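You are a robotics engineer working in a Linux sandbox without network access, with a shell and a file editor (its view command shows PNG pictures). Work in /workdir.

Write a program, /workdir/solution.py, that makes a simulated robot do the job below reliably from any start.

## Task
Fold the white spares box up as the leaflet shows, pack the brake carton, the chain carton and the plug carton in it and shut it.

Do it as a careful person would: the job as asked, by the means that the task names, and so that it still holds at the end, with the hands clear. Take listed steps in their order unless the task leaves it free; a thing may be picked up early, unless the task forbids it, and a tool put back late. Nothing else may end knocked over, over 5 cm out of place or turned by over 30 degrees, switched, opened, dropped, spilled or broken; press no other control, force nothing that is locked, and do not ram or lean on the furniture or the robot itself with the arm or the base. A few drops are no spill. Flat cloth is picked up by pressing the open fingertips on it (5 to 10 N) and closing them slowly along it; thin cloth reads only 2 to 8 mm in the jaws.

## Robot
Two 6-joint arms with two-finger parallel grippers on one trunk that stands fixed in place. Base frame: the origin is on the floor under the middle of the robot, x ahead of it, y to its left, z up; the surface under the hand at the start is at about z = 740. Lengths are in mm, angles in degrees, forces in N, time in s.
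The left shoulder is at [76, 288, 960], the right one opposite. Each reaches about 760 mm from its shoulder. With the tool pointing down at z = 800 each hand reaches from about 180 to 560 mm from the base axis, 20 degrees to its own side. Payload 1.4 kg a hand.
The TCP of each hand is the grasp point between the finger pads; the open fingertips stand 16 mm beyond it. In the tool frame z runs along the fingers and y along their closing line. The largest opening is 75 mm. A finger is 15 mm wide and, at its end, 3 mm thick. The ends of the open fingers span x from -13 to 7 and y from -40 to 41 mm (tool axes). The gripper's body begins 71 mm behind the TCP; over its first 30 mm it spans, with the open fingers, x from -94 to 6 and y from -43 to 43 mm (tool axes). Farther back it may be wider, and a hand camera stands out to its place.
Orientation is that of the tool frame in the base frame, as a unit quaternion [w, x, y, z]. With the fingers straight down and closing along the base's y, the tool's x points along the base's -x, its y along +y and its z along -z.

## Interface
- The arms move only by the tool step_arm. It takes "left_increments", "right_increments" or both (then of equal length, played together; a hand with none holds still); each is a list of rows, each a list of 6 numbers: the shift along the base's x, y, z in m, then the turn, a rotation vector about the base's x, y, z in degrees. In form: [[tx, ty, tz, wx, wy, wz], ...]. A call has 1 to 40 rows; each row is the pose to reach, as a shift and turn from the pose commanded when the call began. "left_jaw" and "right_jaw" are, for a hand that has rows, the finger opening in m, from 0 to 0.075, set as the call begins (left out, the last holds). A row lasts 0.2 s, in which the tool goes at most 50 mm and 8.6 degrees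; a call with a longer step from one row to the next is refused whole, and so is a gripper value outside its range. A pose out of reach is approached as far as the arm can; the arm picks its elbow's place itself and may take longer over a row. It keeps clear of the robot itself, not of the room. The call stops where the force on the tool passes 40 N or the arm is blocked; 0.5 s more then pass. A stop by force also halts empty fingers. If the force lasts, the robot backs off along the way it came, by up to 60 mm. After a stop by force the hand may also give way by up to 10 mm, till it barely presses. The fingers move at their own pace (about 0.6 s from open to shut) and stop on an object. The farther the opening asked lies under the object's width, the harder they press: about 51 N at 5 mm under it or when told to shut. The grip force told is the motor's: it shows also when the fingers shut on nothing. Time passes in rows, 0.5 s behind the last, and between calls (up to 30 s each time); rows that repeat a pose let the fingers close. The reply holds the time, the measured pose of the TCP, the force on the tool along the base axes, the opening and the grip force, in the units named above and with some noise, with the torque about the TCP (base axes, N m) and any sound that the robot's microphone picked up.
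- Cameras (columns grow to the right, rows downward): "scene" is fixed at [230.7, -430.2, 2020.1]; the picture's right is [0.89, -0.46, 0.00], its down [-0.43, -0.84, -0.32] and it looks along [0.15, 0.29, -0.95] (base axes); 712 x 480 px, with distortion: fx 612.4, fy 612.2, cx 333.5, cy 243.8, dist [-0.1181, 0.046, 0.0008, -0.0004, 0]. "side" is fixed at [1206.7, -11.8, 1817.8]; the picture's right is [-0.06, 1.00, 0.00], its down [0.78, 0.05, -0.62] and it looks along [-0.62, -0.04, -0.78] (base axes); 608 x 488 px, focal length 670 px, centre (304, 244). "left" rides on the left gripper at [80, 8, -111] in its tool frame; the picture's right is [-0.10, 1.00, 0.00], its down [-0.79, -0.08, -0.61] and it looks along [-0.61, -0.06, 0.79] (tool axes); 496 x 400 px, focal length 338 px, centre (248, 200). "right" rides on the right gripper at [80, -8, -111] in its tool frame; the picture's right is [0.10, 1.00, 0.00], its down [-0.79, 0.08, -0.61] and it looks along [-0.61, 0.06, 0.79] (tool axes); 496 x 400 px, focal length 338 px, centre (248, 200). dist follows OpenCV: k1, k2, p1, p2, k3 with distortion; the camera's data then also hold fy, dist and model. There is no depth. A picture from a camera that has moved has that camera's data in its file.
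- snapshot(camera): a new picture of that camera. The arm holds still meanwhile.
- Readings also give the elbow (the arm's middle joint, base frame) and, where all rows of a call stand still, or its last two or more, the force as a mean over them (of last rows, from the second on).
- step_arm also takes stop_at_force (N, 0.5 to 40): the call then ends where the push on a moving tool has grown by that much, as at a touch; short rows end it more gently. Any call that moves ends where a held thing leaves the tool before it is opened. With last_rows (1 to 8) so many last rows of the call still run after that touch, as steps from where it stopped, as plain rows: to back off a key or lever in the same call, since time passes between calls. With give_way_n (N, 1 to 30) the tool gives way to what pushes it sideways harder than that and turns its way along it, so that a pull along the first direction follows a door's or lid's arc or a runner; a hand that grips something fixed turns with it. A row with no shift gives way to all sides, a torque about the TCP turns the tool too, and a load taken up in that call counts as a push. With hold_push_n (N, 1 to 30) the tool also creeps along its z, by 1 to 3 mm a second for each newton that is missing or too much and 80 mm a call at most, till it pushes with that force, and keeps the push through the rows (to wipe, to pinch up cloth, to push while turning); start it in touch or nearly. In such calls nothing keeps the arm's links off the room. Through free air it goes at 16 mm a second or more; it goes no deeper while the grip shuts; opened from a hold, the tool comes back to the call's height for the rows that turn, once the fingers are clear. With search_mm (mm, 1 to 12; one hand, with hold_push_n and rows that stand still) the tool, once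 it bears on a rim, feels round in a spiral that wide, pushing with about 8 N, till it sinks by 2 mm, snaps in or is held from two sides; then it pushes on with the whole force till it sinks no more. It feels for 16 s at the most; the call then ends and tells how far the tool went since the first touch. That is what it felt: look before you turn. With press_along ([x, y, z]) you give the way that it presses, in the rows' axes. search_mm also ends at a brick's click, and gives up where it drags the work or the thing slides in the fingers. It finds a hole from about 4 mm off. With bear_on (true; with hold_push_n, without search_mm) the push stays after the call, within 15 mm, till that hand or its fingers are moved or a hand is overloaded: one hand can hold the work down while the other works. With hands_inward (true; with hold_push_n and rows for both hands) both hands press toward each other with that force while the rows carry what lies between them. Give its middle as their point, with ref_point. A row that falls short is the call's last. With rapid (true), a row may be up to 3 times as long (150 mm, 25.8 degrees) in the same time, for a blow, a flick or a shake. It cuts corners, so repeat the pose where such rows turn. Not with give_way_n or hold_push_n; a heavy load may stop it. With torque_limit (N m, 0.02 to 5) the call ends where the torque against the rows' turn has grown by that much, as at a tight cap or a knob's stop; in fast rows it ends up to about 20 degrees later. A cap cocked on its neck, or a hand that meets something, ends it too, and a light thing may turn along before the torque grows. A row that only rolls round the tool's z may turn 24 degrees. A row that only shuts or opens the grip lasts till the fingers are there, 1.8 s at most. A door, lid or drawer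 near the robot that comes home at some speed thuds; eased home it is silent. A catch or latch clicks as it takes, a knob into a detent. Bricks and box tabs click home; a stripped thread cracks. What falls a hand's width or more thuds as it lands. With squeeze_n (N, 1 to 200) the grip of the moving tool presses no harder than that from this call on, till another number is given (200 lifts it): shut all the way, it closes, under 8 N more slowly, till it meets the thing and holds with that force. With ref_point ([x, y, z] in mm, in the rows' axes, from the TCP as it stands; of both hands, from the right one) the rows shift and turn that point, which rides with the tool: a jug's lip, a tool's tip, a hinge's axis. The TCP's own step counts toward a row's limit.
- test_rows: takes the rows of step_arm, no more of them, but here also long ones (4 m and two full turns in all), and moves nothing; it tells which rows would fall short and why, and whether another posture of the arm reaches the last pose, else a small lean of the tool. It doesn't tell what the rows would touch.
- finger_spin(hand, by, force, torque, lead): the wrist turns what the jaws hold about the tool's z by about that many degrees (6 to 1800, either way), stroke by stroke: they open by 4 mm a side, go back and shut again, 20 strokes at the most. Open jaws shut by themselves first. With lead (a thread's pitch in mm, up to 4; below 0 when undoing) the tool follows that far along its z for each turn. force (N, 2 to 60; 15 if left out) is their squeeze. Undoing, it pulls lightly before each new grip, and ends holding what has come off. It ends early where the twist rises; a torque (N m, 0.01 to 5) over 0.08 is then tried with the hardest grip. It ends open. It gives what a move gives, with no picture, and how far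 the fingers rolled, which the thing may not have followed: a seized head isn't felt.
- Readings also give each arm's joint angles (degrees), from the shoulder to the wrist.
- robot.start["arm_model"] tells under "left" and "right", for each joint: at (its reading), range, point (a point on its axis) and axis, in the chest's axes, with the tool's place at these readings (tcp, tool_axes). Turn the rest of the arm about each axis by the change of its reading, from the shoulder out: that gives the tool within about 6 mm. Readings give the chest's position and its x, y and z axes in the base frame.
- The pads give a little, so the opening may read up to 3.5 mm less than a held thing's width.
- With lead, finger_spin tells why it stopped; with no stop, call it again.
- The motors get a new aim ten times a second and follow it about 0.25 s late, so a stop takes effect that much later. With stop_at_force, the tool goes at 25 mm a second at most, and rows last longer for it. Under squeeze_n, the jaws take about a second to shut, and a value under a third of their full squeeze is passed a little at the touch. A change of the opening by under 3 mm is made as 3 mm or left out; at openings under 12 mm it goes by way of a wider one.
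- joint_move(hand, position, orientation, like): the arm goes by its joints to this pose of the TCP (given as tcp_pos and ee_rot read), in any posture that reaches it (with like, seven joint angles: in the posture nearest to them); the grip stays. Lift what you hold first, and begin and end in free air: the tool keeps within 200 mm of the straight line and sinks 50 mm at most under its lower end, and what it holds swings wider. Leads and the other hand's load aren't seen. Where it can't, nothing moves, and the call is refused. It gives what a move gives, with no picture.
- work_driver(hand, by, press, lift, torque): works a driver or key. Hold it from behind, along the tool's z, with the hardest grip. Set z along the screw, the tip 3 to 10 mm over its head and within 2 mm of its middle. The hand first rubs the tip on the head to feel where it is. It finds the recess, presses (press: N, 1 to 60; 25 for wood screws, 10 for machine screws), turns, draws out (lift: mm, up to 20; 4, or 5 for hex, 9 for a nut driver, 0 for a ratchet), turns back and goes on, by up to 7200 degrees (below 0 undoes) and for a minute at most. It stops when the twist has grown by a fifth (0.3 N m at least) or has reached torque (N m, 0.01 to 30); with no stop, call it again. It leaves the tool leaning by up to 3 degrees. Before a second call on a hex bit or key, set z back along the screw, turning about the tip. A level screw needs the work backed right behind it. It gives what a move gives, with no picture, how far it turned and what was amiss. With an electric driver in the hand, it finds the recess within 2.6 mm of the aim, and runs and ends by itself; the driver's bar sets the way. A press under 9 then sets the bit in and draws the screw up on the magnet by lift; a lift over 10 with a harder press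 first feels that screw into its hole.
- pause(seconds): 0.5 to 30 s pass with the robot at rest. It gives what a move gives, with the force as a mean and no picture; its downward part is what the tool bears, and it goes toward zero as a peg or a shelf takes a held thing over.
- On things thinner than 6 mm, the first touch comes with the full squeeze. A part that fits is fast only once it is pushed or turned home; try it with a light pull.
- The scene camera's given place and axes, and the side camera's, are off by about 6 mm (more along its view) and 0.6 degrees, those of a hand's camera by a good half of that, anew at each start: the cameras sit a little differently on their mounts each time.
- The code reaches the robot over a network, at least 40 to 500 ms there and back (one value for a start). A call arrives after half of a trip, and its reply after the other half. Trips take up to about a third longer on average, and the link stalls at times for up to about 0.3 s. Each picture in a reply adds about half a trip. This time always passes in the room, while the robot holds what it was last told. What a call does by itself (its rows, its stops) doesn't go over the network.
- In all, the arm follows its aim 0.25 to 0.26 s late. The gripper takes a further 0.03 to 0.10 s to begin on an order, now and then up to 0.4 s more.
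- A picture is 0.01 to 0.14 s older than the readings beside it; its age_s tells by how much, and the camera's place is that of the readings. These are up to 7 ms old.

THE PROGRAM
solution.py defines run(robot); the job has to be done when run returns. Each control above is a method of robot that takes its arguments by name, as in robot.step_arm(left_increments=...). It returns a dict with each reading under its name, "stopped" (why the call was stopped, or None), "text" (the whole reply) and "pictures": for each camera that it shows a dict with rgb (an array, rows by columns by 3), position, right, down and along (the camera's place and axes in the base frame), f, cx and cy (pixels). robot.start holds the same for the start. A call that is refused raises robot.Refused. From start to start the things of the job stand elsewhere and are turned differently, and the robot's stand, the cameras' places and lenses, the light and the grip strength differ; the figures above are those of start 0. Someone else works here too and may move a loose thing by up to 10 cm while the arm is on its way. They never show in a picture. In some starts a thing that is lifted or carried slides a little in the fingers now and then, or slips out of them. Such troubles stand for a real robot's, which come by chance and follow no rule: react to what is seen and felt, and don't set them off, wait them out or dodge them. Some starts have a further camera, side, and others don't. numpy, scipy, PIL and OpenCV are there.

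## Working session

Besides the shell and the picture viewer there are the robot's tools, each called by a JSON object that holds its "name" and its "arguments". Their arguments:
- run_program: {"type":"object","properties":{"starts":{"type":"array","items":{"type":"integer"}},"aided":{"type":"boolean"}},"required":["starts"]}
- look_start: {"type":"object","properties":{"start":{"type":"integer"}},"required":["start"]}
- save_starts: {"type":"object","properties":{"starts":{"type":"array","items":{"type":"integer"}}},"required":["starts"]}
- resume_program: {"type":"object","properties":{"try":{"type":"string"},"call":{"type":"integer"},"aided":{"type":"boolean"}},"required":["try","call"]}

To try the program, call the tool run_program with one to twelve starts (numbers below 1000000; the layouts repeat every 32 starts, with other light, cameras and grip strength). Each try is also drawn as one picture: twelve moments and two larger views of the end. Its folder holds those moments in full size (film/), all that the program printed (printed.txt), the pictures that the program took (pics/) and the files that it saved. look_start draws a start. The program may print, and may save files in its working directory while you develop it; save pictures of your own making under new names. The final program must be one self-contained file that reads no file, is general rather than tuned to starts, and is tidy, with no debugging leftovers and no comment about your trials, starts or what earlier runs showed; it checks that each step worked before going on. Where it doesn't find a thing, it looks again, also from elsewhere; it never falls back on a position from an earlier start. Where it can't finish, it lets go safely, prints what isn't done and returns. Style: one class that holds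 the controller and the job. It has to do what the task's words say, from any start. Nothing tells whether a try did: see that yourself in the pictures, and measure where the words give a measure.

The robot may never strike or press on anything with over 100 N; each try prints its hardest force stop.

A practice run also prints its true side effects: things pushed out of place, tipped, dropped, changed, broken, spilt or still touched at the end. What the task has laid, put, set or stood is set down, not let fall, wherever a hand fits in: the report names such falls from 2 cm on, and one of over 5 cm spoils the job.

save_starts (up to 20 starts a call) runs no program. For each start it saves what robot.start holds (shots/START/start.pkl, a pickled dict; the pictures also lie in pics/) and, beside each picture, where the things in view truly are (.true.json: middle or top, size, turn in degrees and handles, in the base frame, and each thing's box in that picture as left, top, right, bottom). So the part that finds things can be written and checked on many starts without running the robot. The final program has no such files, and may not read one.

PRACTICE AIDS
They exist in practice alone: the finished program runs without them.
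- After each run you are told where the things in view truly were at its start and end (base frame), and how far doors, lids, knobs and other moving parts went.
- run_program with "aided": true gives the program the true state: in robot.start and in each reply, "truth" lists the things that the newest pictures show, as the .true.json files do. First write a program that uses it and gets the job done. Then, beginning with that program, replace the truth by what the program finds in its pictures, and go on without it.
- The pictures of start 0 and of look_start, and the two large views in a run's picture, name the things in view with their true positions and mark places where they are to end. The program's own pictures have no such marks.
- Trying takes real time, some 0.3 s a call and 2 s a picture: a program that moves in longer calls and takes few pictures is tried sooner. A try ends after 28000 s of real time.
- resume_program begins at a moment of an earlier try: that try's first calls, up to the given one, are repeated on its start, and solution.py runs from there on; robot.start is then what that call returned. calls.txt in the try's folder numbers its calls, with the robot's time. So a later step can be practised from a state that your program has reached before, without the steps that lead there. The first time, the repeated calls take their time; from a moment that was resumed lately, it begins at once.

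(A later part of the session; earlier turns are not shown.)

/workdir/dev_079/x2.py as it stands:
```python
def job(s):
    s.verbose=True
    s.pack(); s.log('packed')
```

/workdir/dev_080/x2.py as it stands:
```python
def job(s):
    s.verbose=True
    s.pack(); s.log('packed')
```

```bash
cd /workdir && cat dev/e_job3.py dev/e_job4.py dev/e_job6.py dev/z_dev.py
```

```text
    # ------------------------------------------------------------ the front wall

    def card(self, name, point, **angles):
        """Where a point of a panel (flat place, height over its mid-plane) is in the box frame."""
        rot, shift = panel_frames({**self.angles, **angles})[name]
        return rot @ vec(*point) + shift

    def swung(self, pose, point, axis, angle):
        """A pose turned about a line of the box frame."""
        pivot, swing = self.world(point), turn(self.blank().rot @ axis, angle)
        return pivot + swing @ (pose[0] - pivot), swing @ pose[1]

    def crease_front(self):
        """Take the box by its right wall and tip it forward, so that the table bends the front wall up."""
        self.carry(410, 245, -37)
        pose = self.astride('right side', 1)
        if self.pinch('left', 'right side', pose, SQUARE):
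            place, rot = self.aims['left'] = self.pose('left')
            way = [self.swung((place + 2 * EZ, rot), (0, -76.5, 3), EX, angle) for angle in range(0, 61, 4)]
            while len(way) > 1 and not self.allowed('left', way):
                way.pop()
            self.move('left', *way, spin=5)
            self.call('pause', seconds=4)
            self.log(f'tipped {4 * len(way) - 4}', 'left')
            self.move('left', *way[::-1], (place, rot), spin=5)
            self.log('back', 'left')
            self.expect(15, {'front': 20})
        self.release_wall('left', 'right side', pose, SQUARE, 87)
        self.survey('left', (-60, -110), ({}, {'front': 5}))
        self.log('front')

    def front_pose(self, y, z, roll, finger):
        """The right hand across the front wall, with a place between its fingertips at (y, z)."""
        return self.at((30, y, z), tool(0, 0, roll), finger)

    def roll_front(self):
        """The inner finger pushes the front panels up and over the ears; the outer one then backs the front wall."""
        def under(front, jaw, roll):
            edge = self.card('inner', (0, -178, -CARD / 2), front=front)[1:]
            y, z = edge + 15 * polar(-max(front, 106 - roll))[:2] - 3 * polar(roll)[:2]
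            return self.front_pose(y, z, roll, jaw / 2)

        def over(top, inner, low=None):
            tip = self.card('inner', (0, -163, -CARD / 2), front=90, top=top, inner=inner)[1:]
            span = 50 * polar(38)[:2] if low is None else tip - (-79, low)
            return self.front_pose(*tip - 3 * (top < 60) * unit(span), bearing(span), np.linalg.norm(span) / 2), np.linalg.norm(span)

        front = self.angles['front']
        if self.angles['inner'] < 35:
            fronts = np.linspace(front, 88, 6)
            jaws, rolls = np.interp(fronts, (35, 65), (0, 50)), np.interp(fronts, (30, 70), (18, 38))
            steps = [(under(front - 10, 0, 18), 0), *((under(*step), step[1]) for step in zip(fronts, jaws, rolls))]
            steps += [over(*step) for step in ((20, 0), (45, 0), (68, 0), (88, 2, 24), (90, 25, 20))]
        else:
            steps = [(self.front_pose(y, 37, 20, -OPEN / 2), OPEN) for y in (-135, -110, -95, -83, -78, -78)]
            steps += [(self.front_pose(-78, 37, 38, -25), 50), over(88, 2, 33), over(90, 25, 26)]
        ((place, rot), jaw), *steps = steps + [over(90, 45, 18)]
        steps += [(self.front_pose(-80, z, 1, -jaw / 2), jaw) for z, jaw in ((16, 32), (10, 34), (8, 30))]
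        self.travel('right', (place + 30 * EZ, rot), height=self.clear_height(), jaw=jaw)
        self.settle('right', (place, rot), within=2)
        self.steer('right', *map(list, zip(*steps)))
        self.move('right', rest=2, jaw=0)
        self.log('shut', 'right')
        place, rot = self.pose('right')
        for rise in (6, 12, 18):
            if self.width('right') > 12:
                self.aims['right'] = place, rot
                self.move('right', (place + 6 * EZ, rot), speed=3, rest=2, jaw=0)
                self.log('lifted', 'right')

    def seat_front(self):
        """The pads slide down the rolled wall, which takes the inner panel along till its tabs click home."""
        self.clicks = 0
        place, rot = self.aims['right'] = self.pose('right')
        for squeeze in (15, 20, 11):
            self.move('right', rest=3, jaw=0, squeeze_n=squeeze)
            for depth in range(10, 41, 5):
                if self.clicks < 2 and self.force('right')[2] < 29:
                    self.move('right', (place - depth * EZ, rot), speed=5)
            self.log(f'seated {self.clicks}', 'right')
            self.move('right', rest=4, jaw=0, squeeze_n=6)
            self.move('right', (place + 8 * (self.clicks < 2) * EZ, rot), speed=10)
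            if self.clicks >= 2:
                break
        self.move('right', rest=2, jaw=24, squeeze_n=200)
        self.aims['right'] = self.pose('right')
        self.move('right', self.front_pose(-73.5, 100, 10, 0))
        self.log('open', 'right')

    def lock_front(self):
        self.carry(372, 186, -40, sides=(1,))
        self.pin('left', (-30, 40), 20, -125, 0, 20)
        self.survey('right', (40, -150))
        self.roll_front()
        self.seat_front()
        self.unpin('left')
        self.expect(0, ROLLED_IN)
        if self.clicks < 2:
            self.expect(6, ROLLED_IN)
            self.survey('right', (20, -130), SPRUNG)
        self.park('right')
        self.disturbed(4, 2)
        self.survey('left', (-60, -60))
        if self.angles['front'] > 75:
            self.expect(0, {**ROLLED_IN, **dict.fromkeys((*SIDES, 'left front ear', 'right front ear'), 90)})

    def fold_front(self):
        self.until('front', 12, self.crease_front)
        self.until('front', 75, self.lock_front)


    # ------------------------------------------------------------ the right hand holds the box by its front wall

    def front_grip(self, out=0.0, roll=0.0, jaw=9.0):
        """The right hand with its outer fingertip on the front wall, rolled outward about it, or drawn out from there."""
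        axes = turn(EX, roll) @ tool(0, 20)
        return self.at(self.grip - out * axes[:, 2], axes, -jaw / 2)

    def hold(self, x=-45, z=14):
        if not (-35 < self.state[PLACE][2] < 15 and self.reaches('right', self.at(vec(x, -78, 90), tool(0, 20)), 8)):
            self.carry(*HANDOVER)
        self.park('left')
        self.grip = vec(x, -77.8, z)
        self.travel('right', self.front_grip(75 - z), height=90, jaw=36)
        self.settle('right', self.front_grip(70 - z), within=1.5)
        self.move('right', self.front_grip(), speed=12)
        self.move('right', rest=1, jaw=0, squeeze_n=200)
        self.disturbed(3, 2)
        self.log('held', 'right')
        if not 5 < self.width('right') < 13:
            raise Setback('the front wall is not in the hand')

    def let_go(self):
        self.move('right', rest=1, jaw=36)
        self.move('right', self.front_grip(70), speed=20)
        self.grip = None
        self.disturbed(3, 2)
        self.travel('right', PARKED['right'], height=100)
        self.survey('left', (-80, 40))

    def shift(self, *place, grip=(-45, 14)):
        """The right hand slides the box to a place and goes on holding it."""
        if self.grip is None:
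            self.hold(*grip)
        self.slide('right', np.linspace(self.state[PLACE], self.free_place(*place), 6)[1:])
        self.disturbed(5, 2)
        if self.width('right') < 5:
            raise Setback('the front wall slipped from the hand')

    def fold_back_ear(self, name, place, style, view):
        self.shift(*place)
        self.fold_ear('left', name, style, view)
        self.park('left')

    def fold_back_ears(self):
        for name, *how in (('right back ear', (410, 185, 30), (-1, (-90, 90), 15, -25), (60, 120)),
                           ('left back ear', (440, 175, -28), (1, (-25, 100), 0, -20), (-80, 120))):
            self.until(name, 72, self.fold_back_ear, name, *how)

    def fold_back(self):
        self.until('back', 24, self.raise_back)

    def raise_back(self):
        """Take the box by its left wall and stand it on its back, so that the table bends the back wall up."""
        self.carry(420, 170, -15)
        pose = self.astride('left side', 1, 28)
        if self.pinch('left', 'left side', pose, 0):
            place, rot = self.aims['left'] = self.pose('left')
            way = [self.swung((place + 2 * EZ, rot), (0, 76.5, 3), EX, -angle) for angle in range(0, 93, 4)]
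            while len(way) > 1 and not (self.reaches('left', way[-1]) and self.allowed('left', way)):
                way.pop()
            self.move('left', *way, spin=5)
            self.call('pause', seconds=5)
            self.log(f'tipped {4 * len(way) - 4}', 'left')
            self.move('left', *way[::-1], (place, rot), spin=5)
            self.log('back', 'left')
            self.expect(15, {'back': 50})
        self.move('left', rest=1, jaw=40)
        self.move('left', pose(0, 110), jaw=40)
        self.disturbed(6, 3)
        self.survey('left', (-120, 40), ({}, {'back': 25}))

    # ------------------------------------------------------------ the wings and the flap

    def on_panel(self, name, point, axes, out=0.0, **angles):
        """The pose that puts the fingertips at a point of a panel, or out from it; point and axes are those of the flat blank."""
        rot, shift = panel_frames({**self.angles, **angles})[name]
        return self.at(rot @ (vec(*point) - out * axes[:, 2]) + shift, rot @ axes)

    def bend_panel(self, name, point, heading, pitch, over, release):
        """Pinch a panel of the raised lid at a point, bend it over and let go of it at the release angle.

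        At heading and pitch 0 the fingers come from the flap's end, with the hand's front to the right."""
        def grip(angle, out=0.0):
            return self.on_panel(name, point, turn(EX, -90) @ tool(heading, pitch), out, **{name: angle})

        start = self.angles[name]
        self.travel('left', grip(start, 48), height=self.clear_height(), jaw=50)
        self.settle('left', grip(start, 48), within=1.5)
        self.move('left', grip(start), speed=12)
        self.move('left', rest=1, jaw=0, squeeze_n=200)
        self.log(name + ' held', 'left')
        if 0.5 < self.width('left') < 7:
            self.move('left', *map(grip, np.linspace(start, over, 10)), spin=6)
            self.settle('left', grip(over), within=2, tries=1)
            self.call('pause', seconds=5)
            self.log('over', 'left')
            self.move('left', *map(grip, np.linspace(over, release, 6)))
            self.expect(10, {name: 0.585 * over})
            start = release
        self.move('left', rest=1, jaw=30)
        self.move('left', grip(start, 50), speed=20)
        self.expect(6, {'back': self.angles['back']})
        self.disturbed(5, 2)
        self.log('bent')

    def crease_wing(self, name):
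        place, point, pitch = ((430, 171, -15), (-117, 222, 0), 45) if name == 'left wing' else ((440, 190, 35), (120, 226, 0), -5)
        self.shift(*place)
        self.survey('left', (min(point[0] + 30, 0), 150))
        self.bend_panel(name, point, 0, pitch, 106, 65)
        self.survey('left', (min(point[0] + 30, 0), 150))
        self.park('left')

    def square_wing(self, name):
        sign = PANELS[name][2][0]
        self.carry(345, 270, -95)
        self.survey('left', (0, -10))
        self.bend_panel(name, (sign * 116, 205, 0), 90 + 90 * sign, 90, 160, 95)
        self.expect(6, {'lid': self.angles['lid'], 'flap': self.angles['flap']})
        self.disturbed(15, 5)
        self.survey('left', (0, -10))

    def crease_flap(self):
        self.shift(440, 190, 35)
        self.survey('left', (0, 150))
        self.bend_panel('flap', (0, 286, 0), 0, 0, 102, 62)
        self.survey('left', (0, 150))
        self.park('left')

    def fold_lid(self):
        for name in ('right wing', 'left wing'):
            self.until(name, 45, self.crease_wing, name)
        for name in ('left wing', 'right wing'):
            self.until(name, 88, self.square_wing, name)
        self.until('flap', 45, self.crease_flap)

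    # ------------------------------------------------------------ shutting the lid

    def on_lid(self, point):
        """The open left hand with one fingertip at a point; the other one is lower and further back."""
        return self.at(point, turn(EX, -28) @ tool(0, 5), -OPEN / 2)

    def behind_lid(self, lid, reach):
        """The left fingertip on the lid's back, reach from its crease; the back wall stands upright."""
        return self.on_lid(self.card('lid', (-10, 124.8 + reach, -1.5), back=90, lid=lid))

    def backing(self, lid):
        """One left fingertip on the lowered lid, the other behind the back wall."""
        return self.behind_lid(lid, 65 / np.sin(np.radians(lid)))

    def raise_lid(self):
        """Lead the lid by its far edge till the back wall stands against the ears."""
        def behind_edge(back, lid, off=0.0, rise=0.0):
            return self.on_lid(self.card('lid', (-10, 268, 0), back=back, lid=lid) + turn(EX, -28) @ vec(0, 10 + off, rise - 22))

        back, lid = self.angles['back'], self.angles['lid']
        self.travel('left', behind_edge(back, lid, 40, 30), height=self.clear_height() + 35, jaw=OPEN)
        self.move('left', behind_edge(back, lid, 25), *(behind_edge(angle, lid) for angle in np.linspace(back, 90, 8)), speed=15)
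        self.log('lid up', 'left', finger=-OPEN / 2)

    def lower_lid(self):
        """The left hand pushes the lid down till its wings are in the box; the right one backs the front wall meanwhile."""
        self.shift(400, 165, 8, grip=(-15, 32))
        self.survey('left', (-60, 60))
        self.raise_lid()
        steps = [(lid, reach, 0, 0) for lid, reach in ((8, 105), (16, 75), (25, 55))]
        steps += [(26, 55, 8, 18), (28, 55, 25, 26), (34, 55, 45, 26), (47, 55, 60, 26), (58, 60, 60, 26), (63, 66, 60, 26), (67, 69, 60, 26)]
        for lid, reach, roll, jaw in steps:
            self.steer('left', [self.behind_lid(lid, reach)], most=15)
            self.steer('right', [self.front_grip(0, roll, max(jaw, 9))], [jaw], most=15)
        self.move('right', self.front_grip(50, 60, 26), speed=10)
        self.grip = None

    def tuck_flap(self):
        """The right fingertips push the flap in over the front wall, and the left ones lower it behind that wall."""
        def post(y, z):
            return self.at(vec(-20, y, z), turn(EX, 12) @ tool(0, 20))

        self.move('right', post(-118, 66), jaw=0)
        self.steer('left', [self.backing(67)] * 2, most=8)
        self.steer('right', [post(y, 59) for y in (-100, -84, -72, -62, -60, -60)], most=36)
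        self.steer('left', [self.backing(lid) for lid in (72, 76, 79)], most=8)
        self.steer('right', [post(-66, 59)])
        self.steer('left', [self.backing(83)], most=8)
        self.move('right', post(-90, 62), post(-130, 100))

    def press_lid(self):
        self.steer('left', [self.backing(lid) for lid in (87, 90, 91)], most=6)
        self.call('pause', seconds=5)
        self.log('pressed', 'left', finger=-OPEN / 2)
        self.lift_off('left', 70)

    def shut_lid(self):
        self.lower_lid()
        self.tuck_flap()
        self.park('right')
        self.press_lid()
        self.call('pause', seconds=3)
        self.expect(6, {'back': 88, 'lid': 92, 'flap': 90})
        self.disturbed(8, 3)
        self.survey('left', (-110, 0), ({}, {'back': 50, 'lid': 42, 'flap': 58}))

    def shut(self):
        self.until('lid', 84, self.shut_lid)
    def report(self, hand, view, fit):
        pass


import pickle,base64,traceback
RESUME=None
import builtins
LOG=[]
def print(*a):
    t=' '.join(map(str,a)); LOG.append(t)
    if t.startswith(('Setback','Not done','The box','Traceback')): builtins.print(t[-600:])
np.set_printoptions(precision=1,suppress=True,linewidth=200)
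SH={'left front ear':'lfe','right front ear':'rfe','left back ear':'lbe','right back ear':'rbe','left side':'ls','right side':'rs','front wall':'fw','wall top':'wt','inner wall':'iw','back wall':'bw','lid':'lid','left lid wing':'lw','right lid wing':'rw','lid flap':'flap'}
MY={'lfe':'left front ear','rfe':'right front ear','lbe':'left back ear','rbe':'right back ear','ls':'left side','rs':'right side','fw':'front','wt':'top','iw':'inner','bw':'back','lid':'lid','lw':'left wing','rw':'right wing','flap':'flap'}
def overlay(view,blank):
    im=view.rgb[...,::-1].astype(np.uint8).copy(); im[view.blind>0]//=2
    for u,v in card_edges(view)[0]: im[int(round(v))%im.shape[0],int(round(u))%im.shape[1]]=(0,200,0)
    if blank is not None:
        for u,v in visible_rims(view,blank)[2]: cv2.circle(im,(int(round(u)),int(round(v))),1,(0,0,255),-1)
    return im
class Dev(BoxFolder):
    verbose=True
    def __init__(s,robot):
        s.T={}; s.ang={}; s.shown={}; s.n=0; s.calls=0; s.hist={}; s.note(robot.start)
        if RESUME is None: super().__init__(robot)
        else:
            s.clicks=0; s.strain={}; s.packed={}; s.laden=False; s.scene_shift=np.zeros(3); s.__dict__.update(pickle.loads(base64.b64decode(RESUME))); s.robot=robot; s.reply={**s.reply,**robot.start}; [a.limits.__setitem__(2,ELBOW) for a in s.arms.values()]; s.note(robot.start)
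    def keep(s):
        s.hist[s.calls]=pickle.dumps({k:(v if k!='reply' else {a:b for a,b in v.items() if a not in('pictures','truth')}) for k,v in s.__dict__.items() if k not in('robot','hist')})
    def finish(s):
        open('log.txt','w').write('\n'.join(LOG)+'\n'); s.keep(); pickle.dump(s.hist,open('states.pkl','wb'))
    def note(s,r):
        for t in r.get('truth',[]) or []:
            s.T[t['name']]=t; n=t['name'].replace('white spares box ','')
            if n in SH: s.ang[SH[n]]=t['now']
    def call(s,control,**a):
        s.keep(); r=super().call(control,**a); s.note(r); s.calls+=1
        x=[l for l in r['text'].split('\n') if l and not l.startswith(('clock','left_','right_','chest','left joints','right joints','truth','stops so far'))]
        if x and control not in('snapshot','test_rows'): print(f'   #{s.calls}',' | '.join(l.replace('the force on the tool changed by as much as was asked','touch').replace("; the commanded pose now lies on the row's line, as far along as the tool got",'').replace('out of reach, approached as far as the arm can','SHORT')[:120] for l in x))
        return r
    def truth_box(s):
        b=s.T['white spares box']; return vec(*b['centre'][:2],b['yaw'])
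    def changed(s):
        o=' '.join(f'{k}={v:.0f}' for k,v in s.ang.items() if abs(v-s.shown.get(k,0))>0.9)
        for k,v in s.ang.items():
            if abs(v-s.shown.get(k,0))>0.9: s.shown[k]=v
        if 'white spares box' in s.T:
            b=(*s.truth_box().astype(int).tolist(),s.T['white spares box']['tilt'])
            if b!=s.shown.get('box'): s.shown['box']=b; o+=f' box{b}'
        return o
    def log(s,tag,*hands,finger=0):
        o=f"[{s.reply['clock']:.0f} #{s.calls}] {tag}:"
        for h in hands: o+=f" {h[0]} tip{s.tip(h,finger if h==hands[0] else 0)} F{(s.force(h)@s.blank().rot).round().astype(int)} w{s.width(h):.0f}"
        print(o,s.changed())
    def report(s,hand,view,fit):
        s.n+=1; s.last=(fit.found,round(fit.share,2)) if fit else None; pickle.dump((view.rgb.astype(np.uint8),{k:v for k,v in view.__dict__.items() if k!='rgb'},s.state.copy(),dict(s.angles),dict(s.doubts),dict(s.ang)),open(f'view{s.calls:03d}.pkl','wb')); cv2.imwrite(f'look{s.calls:03d}.png',cv2.rotate(overlay(view,fit and fit.blank),cv2.ROTATE_180))
    def look(s,hand,guesses=({},)):
        before=s.state[PLACE].copy(); a0=dict(s.angles); fit=super().look(hand,guesses)
        if fit is None: print(f'   #{s.calls} look {hand[0]} FAILED',s.last); return fit
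        if s.verbose: print(f'   #{s.calls} look {hand[0]} {fit.found}/{fit.share:.2f} moved{s.state[PLACE]-before}',' '.join(f"{k}={s.angles[m]:.0f}±{s.doubts[m]:.0f}({s.ang.get(k,-1):.0f})" for k,m in MY.items() if abs(s.angles[m]-a0[m])>3 or abs(s.angles[m]-s.ang.get(k,s.angles[m]))>4))
        return fit
def run(robot):
    s=Dev(robot)
    try: job(s)
    except Exception: print('Traceback '+traceback.format_exc()[-580:])
    s.finish()
```

```bash
cd /workdir && cat dev/b_pic.py dev/b_scene.py
```

```text
# ---------------------------------------------------------------- pictures

def view_of(picture):
    axes = np.array([picture['right'], picture['down'], picture['along']], float).T
    rgb = np.asarray(picture['rgb'], np.float32)
    dist = picture.get('dist')
    return SimpleNamespace(rgb=rgb, eye=vec(*picture['position']), axes=Rotation.from_matrix(axes).as_matrix(),
                           focal=vec(picture['f'], picture.get('fy', picture['f'])), centre=vec(picture['cx'], picture['cy']),
                           dist=np.zeros(5) if dist is None else vec(*dist), blind=np.zeros(rgb.shape[:2], np.uint8))


def project(view, points):
    local = (points - view.eye) @ view.axes
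    depth = np.maximum(local[..., 2], 1.0)
    x, y = local[..., 0] / depth, local[..., 1] / depth
    k1, k2, p1, p2, k3 = view.dist
    r2 = np.minimum(x * x + y * y, 1.5)
    gain = 1 + r2 * (k1 + r2 * (k2 + r2 * k3))
    x, y = x * gain + 2 * p1 * x * y + p2 * (r2 + 2 * x * x), y * gain + p1 * (r2 + 2 * y * y) + 2 * p2 * x * y
    return np.stack([x, y], -1) * view.focal + view.centre


def sees(view, pixels, border=4):
    height, width = view.blind.shape
    u, v = np.round(pixels).astype(int).T
    inside = (u >= border) & (u < width - border) & (v >= border) & (v < height - border)
    return inside & (view.blind[np.clip(v, 0, height - 1), np.clip(u, 0, width - 1)] == 0)


def hide(view, points, margin):
    """Leave out the part of the picture that a convex body covers."""
    hull = cv2.convexHull(np.round(np.clip(project(view, points), -3000, 3000)).astype(np.int32))
    cv2.fillPoly(view.blind, [hull], 1)
    cv2.polylines(view.blind, [hull], True, 1, 2 * margin)


def balanced(view):
    """The picture scaled so that the white card is about 1 in each colour."""
    smooth = cv2.GaussianBlur(view.rgb, (0, 0), 1.5).reshape(-1, 3)
    blue = smooth[:, 2]
    return view.rgb / np.median(smooth[blue >= 0.9 * np.percentile(blue, 98)], 0)


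def sample(image, pixels):
    return ndimage.map_coordinates(image, pixels.T[::-1], order=1, mode='nearest')


def card_edges(view):
    """Pixels where white card borders on brown (the table or a cut edge), and the directions out of the card."""
    colour = cv2.GaussianBlur(balanced(view), (0, 0), 0.8)
    level = np.sqrt(colour[..., 2])
    gx, gy = (cv2.Sobel(level, cv2.CV_32F, *order, scale=1 / 8) for order in ((1, 0), (0, 1)))
    strength = np.hypot(gx, gy)
    v, u = np.nonzero((strength > 0.018) & (view.blind == 0))
    place, here = np.stack([u, v], 1).astype(float), strength[v, u]
    out = -np.stack([gx[v, u], gy[v, u]], 1) / here[:, None]
    before, after = sample(strength, place - out), sample(strength, place + out)
    brown = (colour[..., 0] - colour[..., 2]) / (colour[..., 0] + colour[..., 2] + 0.04)
    inner = sample(brown, place - 3.5 * out)
    outer = np.maximum(sample(brown, place + 1.5 * out), sample(brown, place + 3 * out))
    keep = (here >= before) & (here > after) & (inner < 0.16) & (outer > inner + 0.06)
    keep &= sample(colour[..., 2], place - 3 * out) > 0.3
    shift = 0.5 * (before - after) / np.minimum(before - 2 * here + after, -1e-6)
    return (place + np.clip(shift, -0.5, 0.5)[:, None] * out)[keep], out[keep].astype(float)


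def rims(blank, chosen, face):
    """Rim points on the upper (1) or lower (-1) face of the card, in the box frame, with their outward and face directions."""
    rots, shifts = (np.array(part)[RIM_PANEL[chosen]] for part in zip(*panel_frames(blank.angles).values()))
    normal = face[:, None] * rots[:, :, 2]
    points = np.einsum('nij,nj->ni', rots, RIM_POINT[chosen]) + shifts + CARD / 2 * normal
    return points, np.einsum('nij,nj->ni', rots, RIM_OUT[chosen]), normal


def blank_pixels(view, blank, points):
    return project(view, blank.origin + points @ blank.rot.T)


def visible_rims(view, blank):
    """The rim points where white should border on brown, their faces, their pixels and the way to the brown in the picture."""
    chosen, face = np.tile(np.arange(len(RIM_POINT)), 2), np.repeat([1, -1], len(RIM_POINT))
    points, out, normal = rims(blank, chosen, face)
    frames, eye = panel_frames(blank.angles), (view.eye - blank.origin) @ blank.rot
    pixels, rays = blank_pixels(view, blank, points), points - eye
    distance = np.linalg.norm(rays, axis=1)
    faced = -(rays * normal).sum(1) > 0.15 * distance
    near = -(rays * out).sum(1)
    cut_shows = RIM_CUT[chosen] & (near * CARD * view.focal[0] > 2.2 * distance ** 2)
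    keep = np.flatnonzero(sees(view, pixels) & (faced | cut_shows))
    clear = card_depth(frames, eye, rays[keep]).min(0) > 1 - 2.5 / distance[keep]
    far_cut = RIM_CUT[chosen] & (near < 0)
    past = rays + np.where(faced[:, None], 4 * out - CARD * normal * ~far_cut[:, None], 2 * normal)
    on_card = np.isfinite(card_depth(frames, eye, past[keep]).min(0)) & ~RIM_SLOT[chosen[keep]]
    keep = keep[clear & np.where(faced[keep], cut_shows[keep] | ~on_card, on_card)]
    brownward = np.where(faced[:, None], out, -normal)[keep]
    along = blank_pixels(view, blank, (points + np.cross(normal, out))[keep]) - pixels[keep]
    across = unit(np.stack([along[:, 1], -along[:, 0]], 1) + 1e-9)
    across *= np.sign((across * (blank_pixels(view, blank, points[keep] + brownward) - pixels[keep])).sum(1))[:, None]
    return chosen[keep], face[keep], pixels[keep], across


def fit_blank(view, blank, pivot, spread, loose, guesses=({},)):
    """Fit the blank's rims to the edges in a view; None where too little of it shows.

    spread is the doubt of its pose (three turns about the pivot, three shifts), loose that of single creases;
    a guess names creases that start from another angle."""
    edges, normals = card_edges(view)
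    spread = vec(*spread, *loose.values())

    def changed(change):
        tilt = matrix(change[:3])
        angles = {**blank.angles, **{name: blank.angles[name] + c for name, c in zip(loose, change[6:])}}
        return SimpleNamespace(rot=tilt @ blank.rot, origin=pivot + tilt @ (blank.origin - pivot) + change[3:6], angles=angles)

    def refine(guess, widest):
        change = guess
        for scale in [scale for scale in (40, 28, 20, 14, 10, 7, 5, 3.5, 2.5, 1.8, 1.3, 1.3) if scale <= widest]:
            chosen, face, pixels, across = visible_rims(view, changed(change))
            if len(chosen) < 12:
                return None
            weight = 2.0 * max(scale, 2.0)
            distance, index = cKDTree(np.hstack([edges, weight * normals])).query(np.hstack([pixels, weight * across]))
            miss = ((edges[index] - pixels) * across).sum(1)
            trust = np.clip(1 - (distance / (2.5 * scale)) ** 2, 0, None) ** 2 / (2 * scale) ** 2
            nudged = [changed(c) for c in change + 0.01 * np.eye(len(change))]
            slopes = np.stack([((blank_pixels(view, b, rims(b, chosen, face)[0]) - pixels) * across).sum(1) / 0.01
                               for b in nudged], 1)
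            covariance = np.linalg.inv(slopes.T @ (slopes * trust[:, None]) + np.diag(spread ** -2))
            change = change + covariance @ (slopes.T @ (trust * miss) - (change - guess) / spread ** 2)
        hit = distance < 2.5
        support = {name: int(hit[RIM_PANEL[chosen] == i].sum()) for i, name in enumerate(PANELS)}
        for name in CREASES[::-1]:
            support[PANELS[name][0]] += support[name]
        found, missed = hit.sum(), np.where((face < 0) | RIM_SLOT[chosen], 0.4, 1)[~hit].sum()
        return SimpleNamespace(blank=changed(change), covariance=covariance, found=found, share=found / (found + missed),
                               support=support, score=found - 0.4 * missed)

    if len(edges) < 20:
        return None
    best = None
    for widest in (10, 20, 40):
        for guess in guesses:
            fit = refine(vec(*np.zeros(6), *(guess.get(name, blank.angles[name]) - blank.angles[name] for name in loose)), widest)
            if fit and (best is None or fit.score > best.score):
                best = fit
        if best and best.share > 0.8:
            break
    return best


def finger_body(width, sign):
    """Corners of one finger in tool axes."""
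    half = width / 2
    corners = [(6, half, 16), (-6, half, 16), (6, half + 3, 16), (-6, half + 3, 16), (6, half + 12, -15),
               (6, half, -70), (6, half + 30, -62), (-88, half, -62), (-88, half + 30, -62)]
    return np.array(corners) * vec(1, sign, 1)


PALM = np.array([(x, y, z) for x in (9, -94) for y in (-80, 80) for z in (-66, -85)], float)
WRIST = np.array([(x, y, z) for x in (105, -94) for y in (-55, 55) for z in (-85, -260)], float)
CAMERA = np.array([(105, y, -111) for y in (-20, 20)], float)


def fingertip_pixel(view, expected):
    """The end of the dark finger that reaches up into the picture near the expected pixel, or None."""
    u, v = np.round(expected).astype(int)
    window = cv2.GaussianBlur(view.rgb[v - 35:v + 45, u - 45:u + 45].max(2), (0, 0), 0.7)
    finger, ground = np.percentile(window[-12:], 10), np.percentile(window[:20], 30)
    if ground < 1.6 * finger:
        return None
    _, labels = cv2.connectedComponents((window < finger + 0.35 * (ground - finger)).astype(np.uint8))
    counts = np.bincount(labels[-1], minlength=2)
    counts[0] = 0
    rows, columns = np.nonzero(labels == counts.argmax())
    end = rows <= rows.min() + 2
    if not counts.any() or rows.min() < 5 or np.ptp(columns[end]) > 12 or (rows <= rows.min() + 12).sum() > 260:
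        return None
    return vec(u - 45 + columns[end].mean(), v - 35 + rows.min() - 0.5)


def mount_offset(view, position, rot, width):
    """How far the hand's camera sits from its given place (tool axes), judged by the open fingertips; None if unseen."""
    tips = position + np.array([(6, sign * (width / 2 + 1.9), 16) for sign in (-1, 1)]) @ rot.T
    seen = [fingertip_pixel(view, pixel) for pixel in project(view, tips)]
    if any(pixel is None for pixel in seen):
        return None
    offset = np.zeros(3)
    for _ in range(4):
        now = project(view, tips - rot @ offset)
        slopes = np.stack([(project(view, tips - rot @ (offset + step)) - now).ravel() for step in np.eye(3)], 1)
        offset += np.linalg.lstsq(slopes, (seen - now).ravel(), rcond=None)[0]
    return offset if np.abs(seen - now).max() < 2 and np.linalg.norm(offset) < 20 else None


# ---------------------------------------------------------------- finding things on the table

CELL = 4.0
PLAN = np.moveaxis(np.mgrid[60:860:CELL, -640:700:CELL], 0, -1)
BOARD = vec(160, 280, 12)
# name: (size, hue, how far the hue may be off)
CARTONS = {'brake carton': (vec(85, 45, 20), -4, 15), 'chain carton': (vec(60, 40, 18), 223, 22), 'plug carton': (vec(88, 24, 22), 57, 16)}
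CORNERS = np.array([(x, y, z) for x in (-0.5, 0.5) for y in (-0.5, 0.5) for z in (0, 1)])


def on_level(view, pixel, z):
    """The point at a height that a pixel shows."""
    camera = np.array([[view.focal[0], 0, view.centre[0]], [0, view.focal[1], view.centre[1]], [0, 0, 1]])
    ray = view.axes @ vec(*cv2.undistortPoints(np.array([[pixel]], float), camera, view.dist).ravel(), 1)
    return view.eye + ray * (z - view.eye[2]) / min(ray[2], -0.01)


def plan_of(view, z):
    """Seen from above: where at a height there is white, grey and brown."""
    pixels = project(view, np.dstack([PLAN, np.full(PLAN.shape[:2], z)])).astype(np.float32)
    red, _, blue = cv2.remap(balanced(view), pixels, None, cv2.INTER_LINEAR).transpose(2, 0, 1)
    brown = (red - blue) / (red + blue + 0.04) > 0.14
    return [layer.astype(np.float32) for layer in (~brown & (blue > 0.75), ~brown & (blue > 0.33) & (blue <= 0.75), brown)]


def best_places(inside, around, shapes, yaws, count):
    """The places (x, y, yaw) at which convex shapes, given by yaw, gather most of one layer and their rim most of another."""
    found = []
    for yaw in yaws:
        stencil = np.zeros((181, 181), np.uint8)
        for shape in shapes(yaw):
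            cv2.fillConvexPoly(stencil, cv2.convexHull(np.round(shape[:, 1::-1] / CELL + 90).astype(np.int32)), 1)
        rim = cv2.dilate(stencil, np.ones((9, 9), np.uint8)) - stencil
        score = sum(cv2.filter2D(layer, -1, part / np.float32(part.sum()), borderType=cv2.BORDER_CONSTANT)
                    for layer, part in ((inside, stencil), (around, rim)))
        score[PLAN[..., 0] > 640] = -9
        found.append((score.max(), vec(*PLAN.reshape(-1, 2)[score.argmax()], yaw)))
    best = []
    for score, place in sorted(found, key=lambda item: -item[0]):
        if all(abs(wrap(place[2] - other[2])) > 14 for _, other in best):
            best.append((score, place))
    return best[:count]


def find_box(view, angles, loose):
    """Fit the box, folded to about these angles, anywhere in a view of the table; None if it does not show."""
    white, grey, brown = plan_of(view, TABLE + CARD)
    eye = view.eye - vec(400, 170, TABLE)
    panels = [np.pad(OUTLINES[name], ((0, 0), (0, 1))) @ rot.T + shift for name, (rot, shift) in panel_frames(angles).items()]

    def shadows(yaw):
        return [eye + (points - eye) * eye[2] / (eye[2] - points[:, 2:]) for points in (p @ turn(EZ, yaw).T for p in panels)]

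    fits = []
    for _, (x, y, yaw) in best_places(white + 0.3 * grey - brown, 0.5 * (brown - white), shadows, range(-220, 140, 4), 4):
        blank = SimpleNamespace(rot=turn(EZ, yaw), origin=vec(x, y, TABLE), angles=dict(angles))
        fits.append(fit_blank(view, blank, blank.origin, (0.3, 0.3, 4, 12, 12, 6), loose))
    fit = max(filter(None, fits), key=lambda fit: fit.score, default=None)
    return fit if fit and fit.found > 40 and fit.share > 0.5 else None


def find_board(view):
    """The middle and the turn of the grey board that the cartons lie on, or None."""
    white, grey, brown = plan_of(view, TABLE + BOARD[2])
    cartons = np.zeros_like(grey)
    for carton in filter(None, (find_carton(view, name, lambda _: TABLE + BOARD[2]) for name in CARTONS)):
        cartons[np.linalg.norm(PLAN - carton.foot[:2], axis=2) < 30] = 1
    (score, place), = best_places((PLAN[..., 0] > 150) * np.where(cartons, 6, grey - 0.5 * brown - 0.3 * white), 0.5 * (brown - grey),
                                  lambda yaw: [CORNERS * BOARD @ turn(EZ, yaw).T], range(0, 180, 3), 1)
    return SimpleNamespace(centre=vec(*place[:2], TABLE), yaw=place[2], score=score) if score > 0.5 else None


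def carton_blobs(view, name):
    """The outlines (pixels) of the largest patches that have a carton's colour."""
    hue, saturation, value = cv2.cvtColor(cv2.GaussianBlur(view.rgb, (0, 0), 0.7) / 255, cv2.COLOR_RGB2HSV).transpose(2, 0, 1)
    coloured = (saturation > 0.24) & (saturation * value > 0.05) & (view.blind == 0)
    wood = np.median(np.r_[hue[coloured & (abs(hue - 32) < 10)], np.full(200, 32)])
    _, middle, spread = CARTONS[name]
    mask = (coloured & (abs(wrap(hue - middle - 0.7 * (wood - 32))) < spread)).astype(np.uint8)
    mask = cv2.morphologyEx(mask, cv2.MORPH_OPEN, np.ones((2, 2), np.uint8), anchor=(0, 0)) & mask
    gap = int(22 * view.focal[0] / (view.eye[2] - TABLE)) | 1
    _, labels = cv2.connectedComponents(mask)
    mask[np.bincount(labels.ravel())[labels] < gap ** 2 / 20] = 0
    _, labels = cv2.connectedComponents(cv2.dilate(mask, np.ones((gap, gap), np.uint8)))
    areas = np.bincount(labels[mask > 0], minlength=1)
    return [cv2.convexHull(np.argwhere((labels == label) & (mask > 0))[:, ::-1].astype(np.int32))[:, 0].astype(float)
            for label in np.argsort(-areas)[:12] if areas[label] > gap ** 2 / 3]


def find_carton(view, name, ground):
    """The foot, turn and size of a carton as it lies, or None; ground gives the height of what is under a point."""
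    size, best = CARTONS[name][0], None
    ways = np.array([polar(angle)[:2] for angle in range(0, 360, 10)])
    for outline in carton_blobs(view, name):
        middle = on_level(view, outline.mean(0), TABLE + 20)
        ends = outline[(outline @ ways.T).argmax(0)]
        shown = sees(view, ends + 3 * ways, 1)
        if not (150 < middle[0] < 720 and abs(middle[1]) < 640) or shown.sum() < 18:
            continue
        level, scale = ground(middle), np.linalg.norm(middle - view.eye) / view.focal[0]
        for penalty, lying in ((0, size), (scale, size[[0, 2, 1]]), (1.5 * scale, size[[1, 2, 0]])):
            def misses(place):
                pixels = project(view, vec(*place[:2], level) + CORNERS * lying @ turn(EZ, place[2]).T)
                whole, top = (((part @ ways.T).max(0) - (ends * ways).sum(1) - 0.7) * scale for part in (pixels, pixels[1::2]))
                return np.minimum(whole, 0) + shown * (0.2 * np.maximum(whole, 0) + 0.8 * np.maximum(top, 0))

            for yaw in (0, 60, 120):
                fit = least_squares(misses, (*middle[:2], yaw), loss='soft_l1', f_scale=1.5, max_nfev=20)
                error = np.abs(fit.fun).sum() / shown.sum() + penalty
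                if error < 2 + 1.5 * scale and (best is None or error < best.error):
                    best = SimpleNamespace(foot=vec(*fit.x[:2], level), yaw=fit.x[2], size=lying, error=error)
    return best
```

```bash
cd /workdir && cat dev/a_geo.py && cat lg.py sb.py ed.py
```

```text
import heapq
from contextlib import suppress
from functools import cache
from itertools import product
from types import SimpleNamespace

import cv2
import numpy as np
from scipy import ndimage
from scipy.optimize import least_squares
from scipy.spatial import cKDTree
from scipy.spatial.transform import Rotation

TABLE = 740.0
CARD = 3.0
EX, EY, EZ = np.eye(3)


# ---------------------------------------------------------------- geometry

def vec(*values):
    return np.array(values, float)


def unit(v):
    return v / np.linalg.norm(v, axis=-1, keepdims=True)


def turn(axis, degrees):
    x, y, z = unit(np.asarray(axis, float))
    cross, angle = np.array([[0, -z, y], [z, 0, -x], [-y, x, 0]]), np.radians(degrees)
    return np.eye(3) + np.sin(angle) * cross + (1 - np.cos(angle)) * cross @ cross


def rotvec(matrix):
    return Rotation.from_matrix(matrix).as_rotvec(degrees=True)


def matrix(degrees):
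    return Rotation.from_rotvec(np.array(degrees, float), degrees=True).as_matrix()


def from_quaternion(q):
    return Rotation.from_quat([*q[1:], q[0]]).as_matrix()


def polar(degrees):
    return vec(np.cos(np.radians(degrees)), np.sin(np.radians(degrees)), 0)


def bearing(v):
    return np.degrees(np.arctan2(v[1], v[0]))


def wrap(degrees):
    return (degrees + 180) % 360 - 180


def tool(heading=0.0, pitch=0.0, roll=0.0):
    """Tool axes. The hand's front faces the heading; the fingers point down, by pitch to the front, by roll to its left."""
    return turn(EZ, heading) @ turn(EY, -pitch) @ turn(EX, roll) @ np.diag([-1.0, 1.0, -1.0])


# ---------------------------------------------------------------- the blank
# Box frame: origin under the middle of the floor, x to the right, y to the lid, z up.

def mirrored(points):
    return [(-x, y) for x, y in points]


def symmetric(points):
    return points + mirrored(points)[::-1]


def blank_panels():
    """name: (parent, a point of the crease, direction from the crease into the panel, convex outline)."""
    panels = {
        'floor': (None, (0, 0), (0, 1), symmetric([(96.5, -76.5), (96.5, 76.5)])),
        'front': ('floor', (0, -76.5), (0, -1), symmetric([(96.5, -124.5), (96.5, -76.5)])),
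        'top': ('front', (0, -124.5), (0, -1), symmetric([(93.5, -130.8), (93.5, -124.5)])),
        'inner': ('top', (0, -130.8), (0, -1), symmetric([(91, -178), (93.5, -130.8)])),
        'back': ('floor', (0, 76.5), (0, 1), symmetric([(96.5, 76.5), (96.5, 124.8)])),
        'lid': ('back', (0, 124.8), (0, 1), symmetric([(92.7, 124.8), (92.7, 268)])),
        'flap': ('lid', (0, 268), (0, 1), symmetric([(86, 268), (76, 308)])),
    }
    for side, sign in (('left', -1), ('right', 1)):
        flip = mirrored if sign < 0 else list
        panels[side + ' side'] = ('floor', (sign * 96.5, 0), (sign, 0),
                                  flip([(96.5, -73.5), (144.5, -73.5), (144.5, 73.5), (96.5, 73.5)]))
        panels[side + ' front ear'] = (side + ' side', (0, -73.5), (0, -1),
                                       flip([(100, -73.5), (100, -133.5), (133, -133.5), (143, -113), (143, -73.5)]))
        panels[side + ' back ear'] = (side + ' side', (0, 73.5), (0, 1),
                                      flip([(100, 73.5), (143, 73.5), (143, 109), (133, 128.5), (100, 128.5)]))
        panels[side + ' wing'] = ('lid', (sign * 92.7, 0), (sign, 0),
                                  flip([(92.7, 130.5), (100, 132.5), (109, 139), (116, 147), (125, 161), (132.5, 176),
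                                        (132.5, 245), (92.7, 261)]))
    return panels


PANELS = blank_panels()
CREASES = [name for name in PANELS if name != 'floor']


def anticlockwise(points):
    points = np.array(points, float)
    return points if cv2.contourArea(points.astype(np.float32), True) > 0 else points[::-1]


OUTLINES = {name: anticlockwise(panel[3]) for name, panel in PANELS.items()}


def within(outline, xy, margin=0.0):
    """Which of the flat points lie within a convex anticlockwise outline."""
    along = unit(np.roll(outline, -1, 0) - outline)
    outward = np.stack([along[:, 1], -along[:, 0]], 1)
    return (xy @ outward.T - (outline * outward).sum(1) < margin).all(-1)


def rim_samples(step=5.0):
    """Points on the rims of all panels: panel, flat place, outward direction, whether the rim is a cut, whether a slot's."""
    rims = [(name, outline, 1) for name, outline in OUTLINES.items()]
    for sign in (-1, 1):
        slot = [(sign * 35, -72.7), (sign * 71.5, -72.7), (sign * 71.5, -68.3), (sign * 35, -68.3)]
        rims.append(('floor', anticlockwise(slot), -1))
    rows = []
    for name, outline, facing in rims:
        for a, b in zip(outline, np.roll(outline, -1, 0)):
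            count = max(1, round(np.linalg.norm(b - a) / step))
            along = unit(b - a)
            outward = facing * vec(along[1], -along[0])
            for share in (np.arange(count) + 0.5) / count:
                point = a + share * (b - a)
                cut = facing < 0 or not any(within(o, point + outward) for o in OUTLINES.values())
                if name == 'inner' and outward[1] < -0.9 and 36 < abs(point[0]) < 70:
                    point = point + CARD * outward
                rows.append((list(PANELS).index(name), *point, *outward, cut, facing < 0))
    rows = np.array(rows, float)
    flat = np.zeros((len(rows), 1))
    return rows[:, 0].astype(int), np.hstack([rows[:, 1:3], flat]), np.hstack([rows[:, 3:5], flat]), rows[:, 5] > 0, rows[:, 6] > 0


RIM_PANEL, RIM_POINT, RIM_OUT, RIM_CUT, RIM_SLOT = rim_samples()


def panel_frames(angles):
    """For each panel the rotation and shift that take its flat mid-plane into the box frame."""
    frames = {}
    for name, (parent, point, inward, _) in PANELS.items():
        if parent is None:
            frames[name] = np.eye(3), vec(0, 0, CARD / 2)
            continue
        rot, shift = frames[parent]
        fold, point = turn(np.cross(vec(*inward, 0), EZ), angles[name]), vec(*point, 0)
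        frames[name] = rot @ fold, shift + rot @ (point - fold @ point)
    return frames


def card_points(angles):
    """Points all over the card (box frame)."""
    grid = np.mgrid[-140:141:20, -170:301:20, 0:1].reshape(3, -1).T
    return np.vstack([np.vstack([RIM_POINT[RIM_PANEL == i][::2], grid[within(OUTLINES[name], grid[:, :2])]]) @ rot.T + shift
                      for i, (name, (rot, shift)) in enumerate(panel_frames(angles).items())])


def card_depth(frames, eye, rays):
    """Per panel, at how many ray lengths from the eye each ray meets it (infinite where it does not)."""
    depths = []
    for name, (rot, shift) in frames.items():
        origin, along = (eye - shift) @ rot, rays @ rot
        origin[2] -= np.sign(origin[2]) * CARD / 2
        reach = -origin[2] / np.where(np.abs(along[:, 2]) < 1e-9, 1e-9, along[:, 2])
        hit = within(OUTLINES[name], origin[:2] + reach[:, None] * along[:, :2], 0.3) & (reach > 0)
        depths.append(np.where(hit, reach, np.inf))
    return np.array(depths)


import sys,re
# lg.py RUN from-regex to-regex [exclude-regex] [maxlines]
L=open(f'/workdir/runs/{sys.argv[1]}/log.txt').read().split('\n')
i=next(k for k,l in enumerate(L) if re.search(sys.argv[2],l)); j=next((k for k,l in enumerate(L) if k>i and re.search(sys.argv[3],l)),len(L))
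ex=sys.argv[4] if len(sys.argv)>4 and sys.argv[4] else '$^'; n=int(sys.argv[5]) if len(sys.argv)>5 else 60
print('==',sys.argv[1])
for l in [l for l in L[i:j+1] if not re.search(ex,l)][:n]: print(re.sub(r'\[ ','[',re.sub(r' +',' ',re.sub(r'(\d)\.(\d| |\])',lambda m:m.group(1)+(']' if m.group(2)==']' else ' ' if m.group(2)==' ' else ''),l) if 'look' not in l and 'located' not in l else l))[:190])
import sys,re
# sb.py RUN [lines before] [which setbacks]: the lines before setbacks
L=open(f'/workdir/runs/{sys.argv[1]}/log.txt').read().split('\n'); n=int(sys.argv[2]) if len(sys.argv)>2 else 8
idx=[k for k,l in enumerate(L) if l.startswith(('Setback','Traceback'))]
want=[int(a) for a in sys.argv[3].split(',')] if len(sys.argv)>3 else [0]
def f(l):
    l=re.sub(r'\(row \d+: ','(',l).replace(' (1 is at the shoulder)','').replace(' degrees','°').replace('; the commanded pose is now the measured one','').replace('np.int64','').replace('np.float64','')
    return re.sub(r'\[ ','[',re.sub(r' +',' ',re.sub(r'(\d)\.(\d| |\])',lambda m:m.group(1)+(']' if m.group(2)==']' else ' ' if m.group(2)==' ' else ''),l) if 'look' not in l and 'located' not in l else l))[:170]
for w in want:
    print('==',sys.argv[1],w)
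    for l in L[max(0,idx[w]-n):idx[w]+1]: print(f(l))
def sub(f,a,b,n=1):
    p='/workdir/dev/'+f; t=open(p).read(); assert a in t,(f,a[:60]); open(p,'w').write(t.replace(a,b) if n==0 else t.replace(a,b,n))
def cut(f,a,b,new):
    p='/workdir/dev/'+f; t=open(p).read(); i=t.index(a); j=t.index(b,i) if b else len(t); open(p,'w').write(t[:i]+new+t[j:])
```

```bash
cd /workdir && cat dev/x2.py && grep -h "its limit" runs/08*/log.txt | sed 's/^ *//' | cut -c1-170 | sed 's/#[0-9]* //' | sed -E 's/[0-9]+ N/N N/g' | sort | uniq -c | sort -rn | head -12; grep -n "moved\|Someone\|someone" runs/084_start27/*.txt | grep -v "look" | head -5 | cut -c1-200; ls runs/084_start27 | grep -v "look\|view"
```

```text
def job(s):
    place, rot = s.pose('right'); s.aims['right']=place,rot
    for rise in (4, 8, 12, 16, 20):
        if s.width('right') > 12:
            s.move('right', (place + rise * EZ, rot), speed=3, rest=2, jaw=0)
            s.log('lifted', 'right')
    s.seat_front()
      3 stopped in row 1 (left hand): the force on the tool passed its limit at N N (the readings are from after the stop); the
      1 stopped in row 6 (right hand): the force on the tool passed its limit at N N (the readings are from after the stop); th
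      1 stopped in row 3 (right hand): the force on the tool passed its limit at N N (the readings are from after the stop); th
      1 stopped in row 24 (left hand): the force on the tool passed its limit at N N (the readings are from after the stop); th
      1 stopped in row 12 (left hand): the force on the tool passed its limit at N N (the readings are from after the stop); th
      1 left hand SHORT: row 19 (row 19: joint 4 at its end (1 is at the shoulder); short by 4.0 mm and 5.0 degrees) | stopped in row 20 (left hand): the force on the tool p
calls.txt
film
film.png
log.txt
pics
printed.txt
solution.py
states.pkl
```

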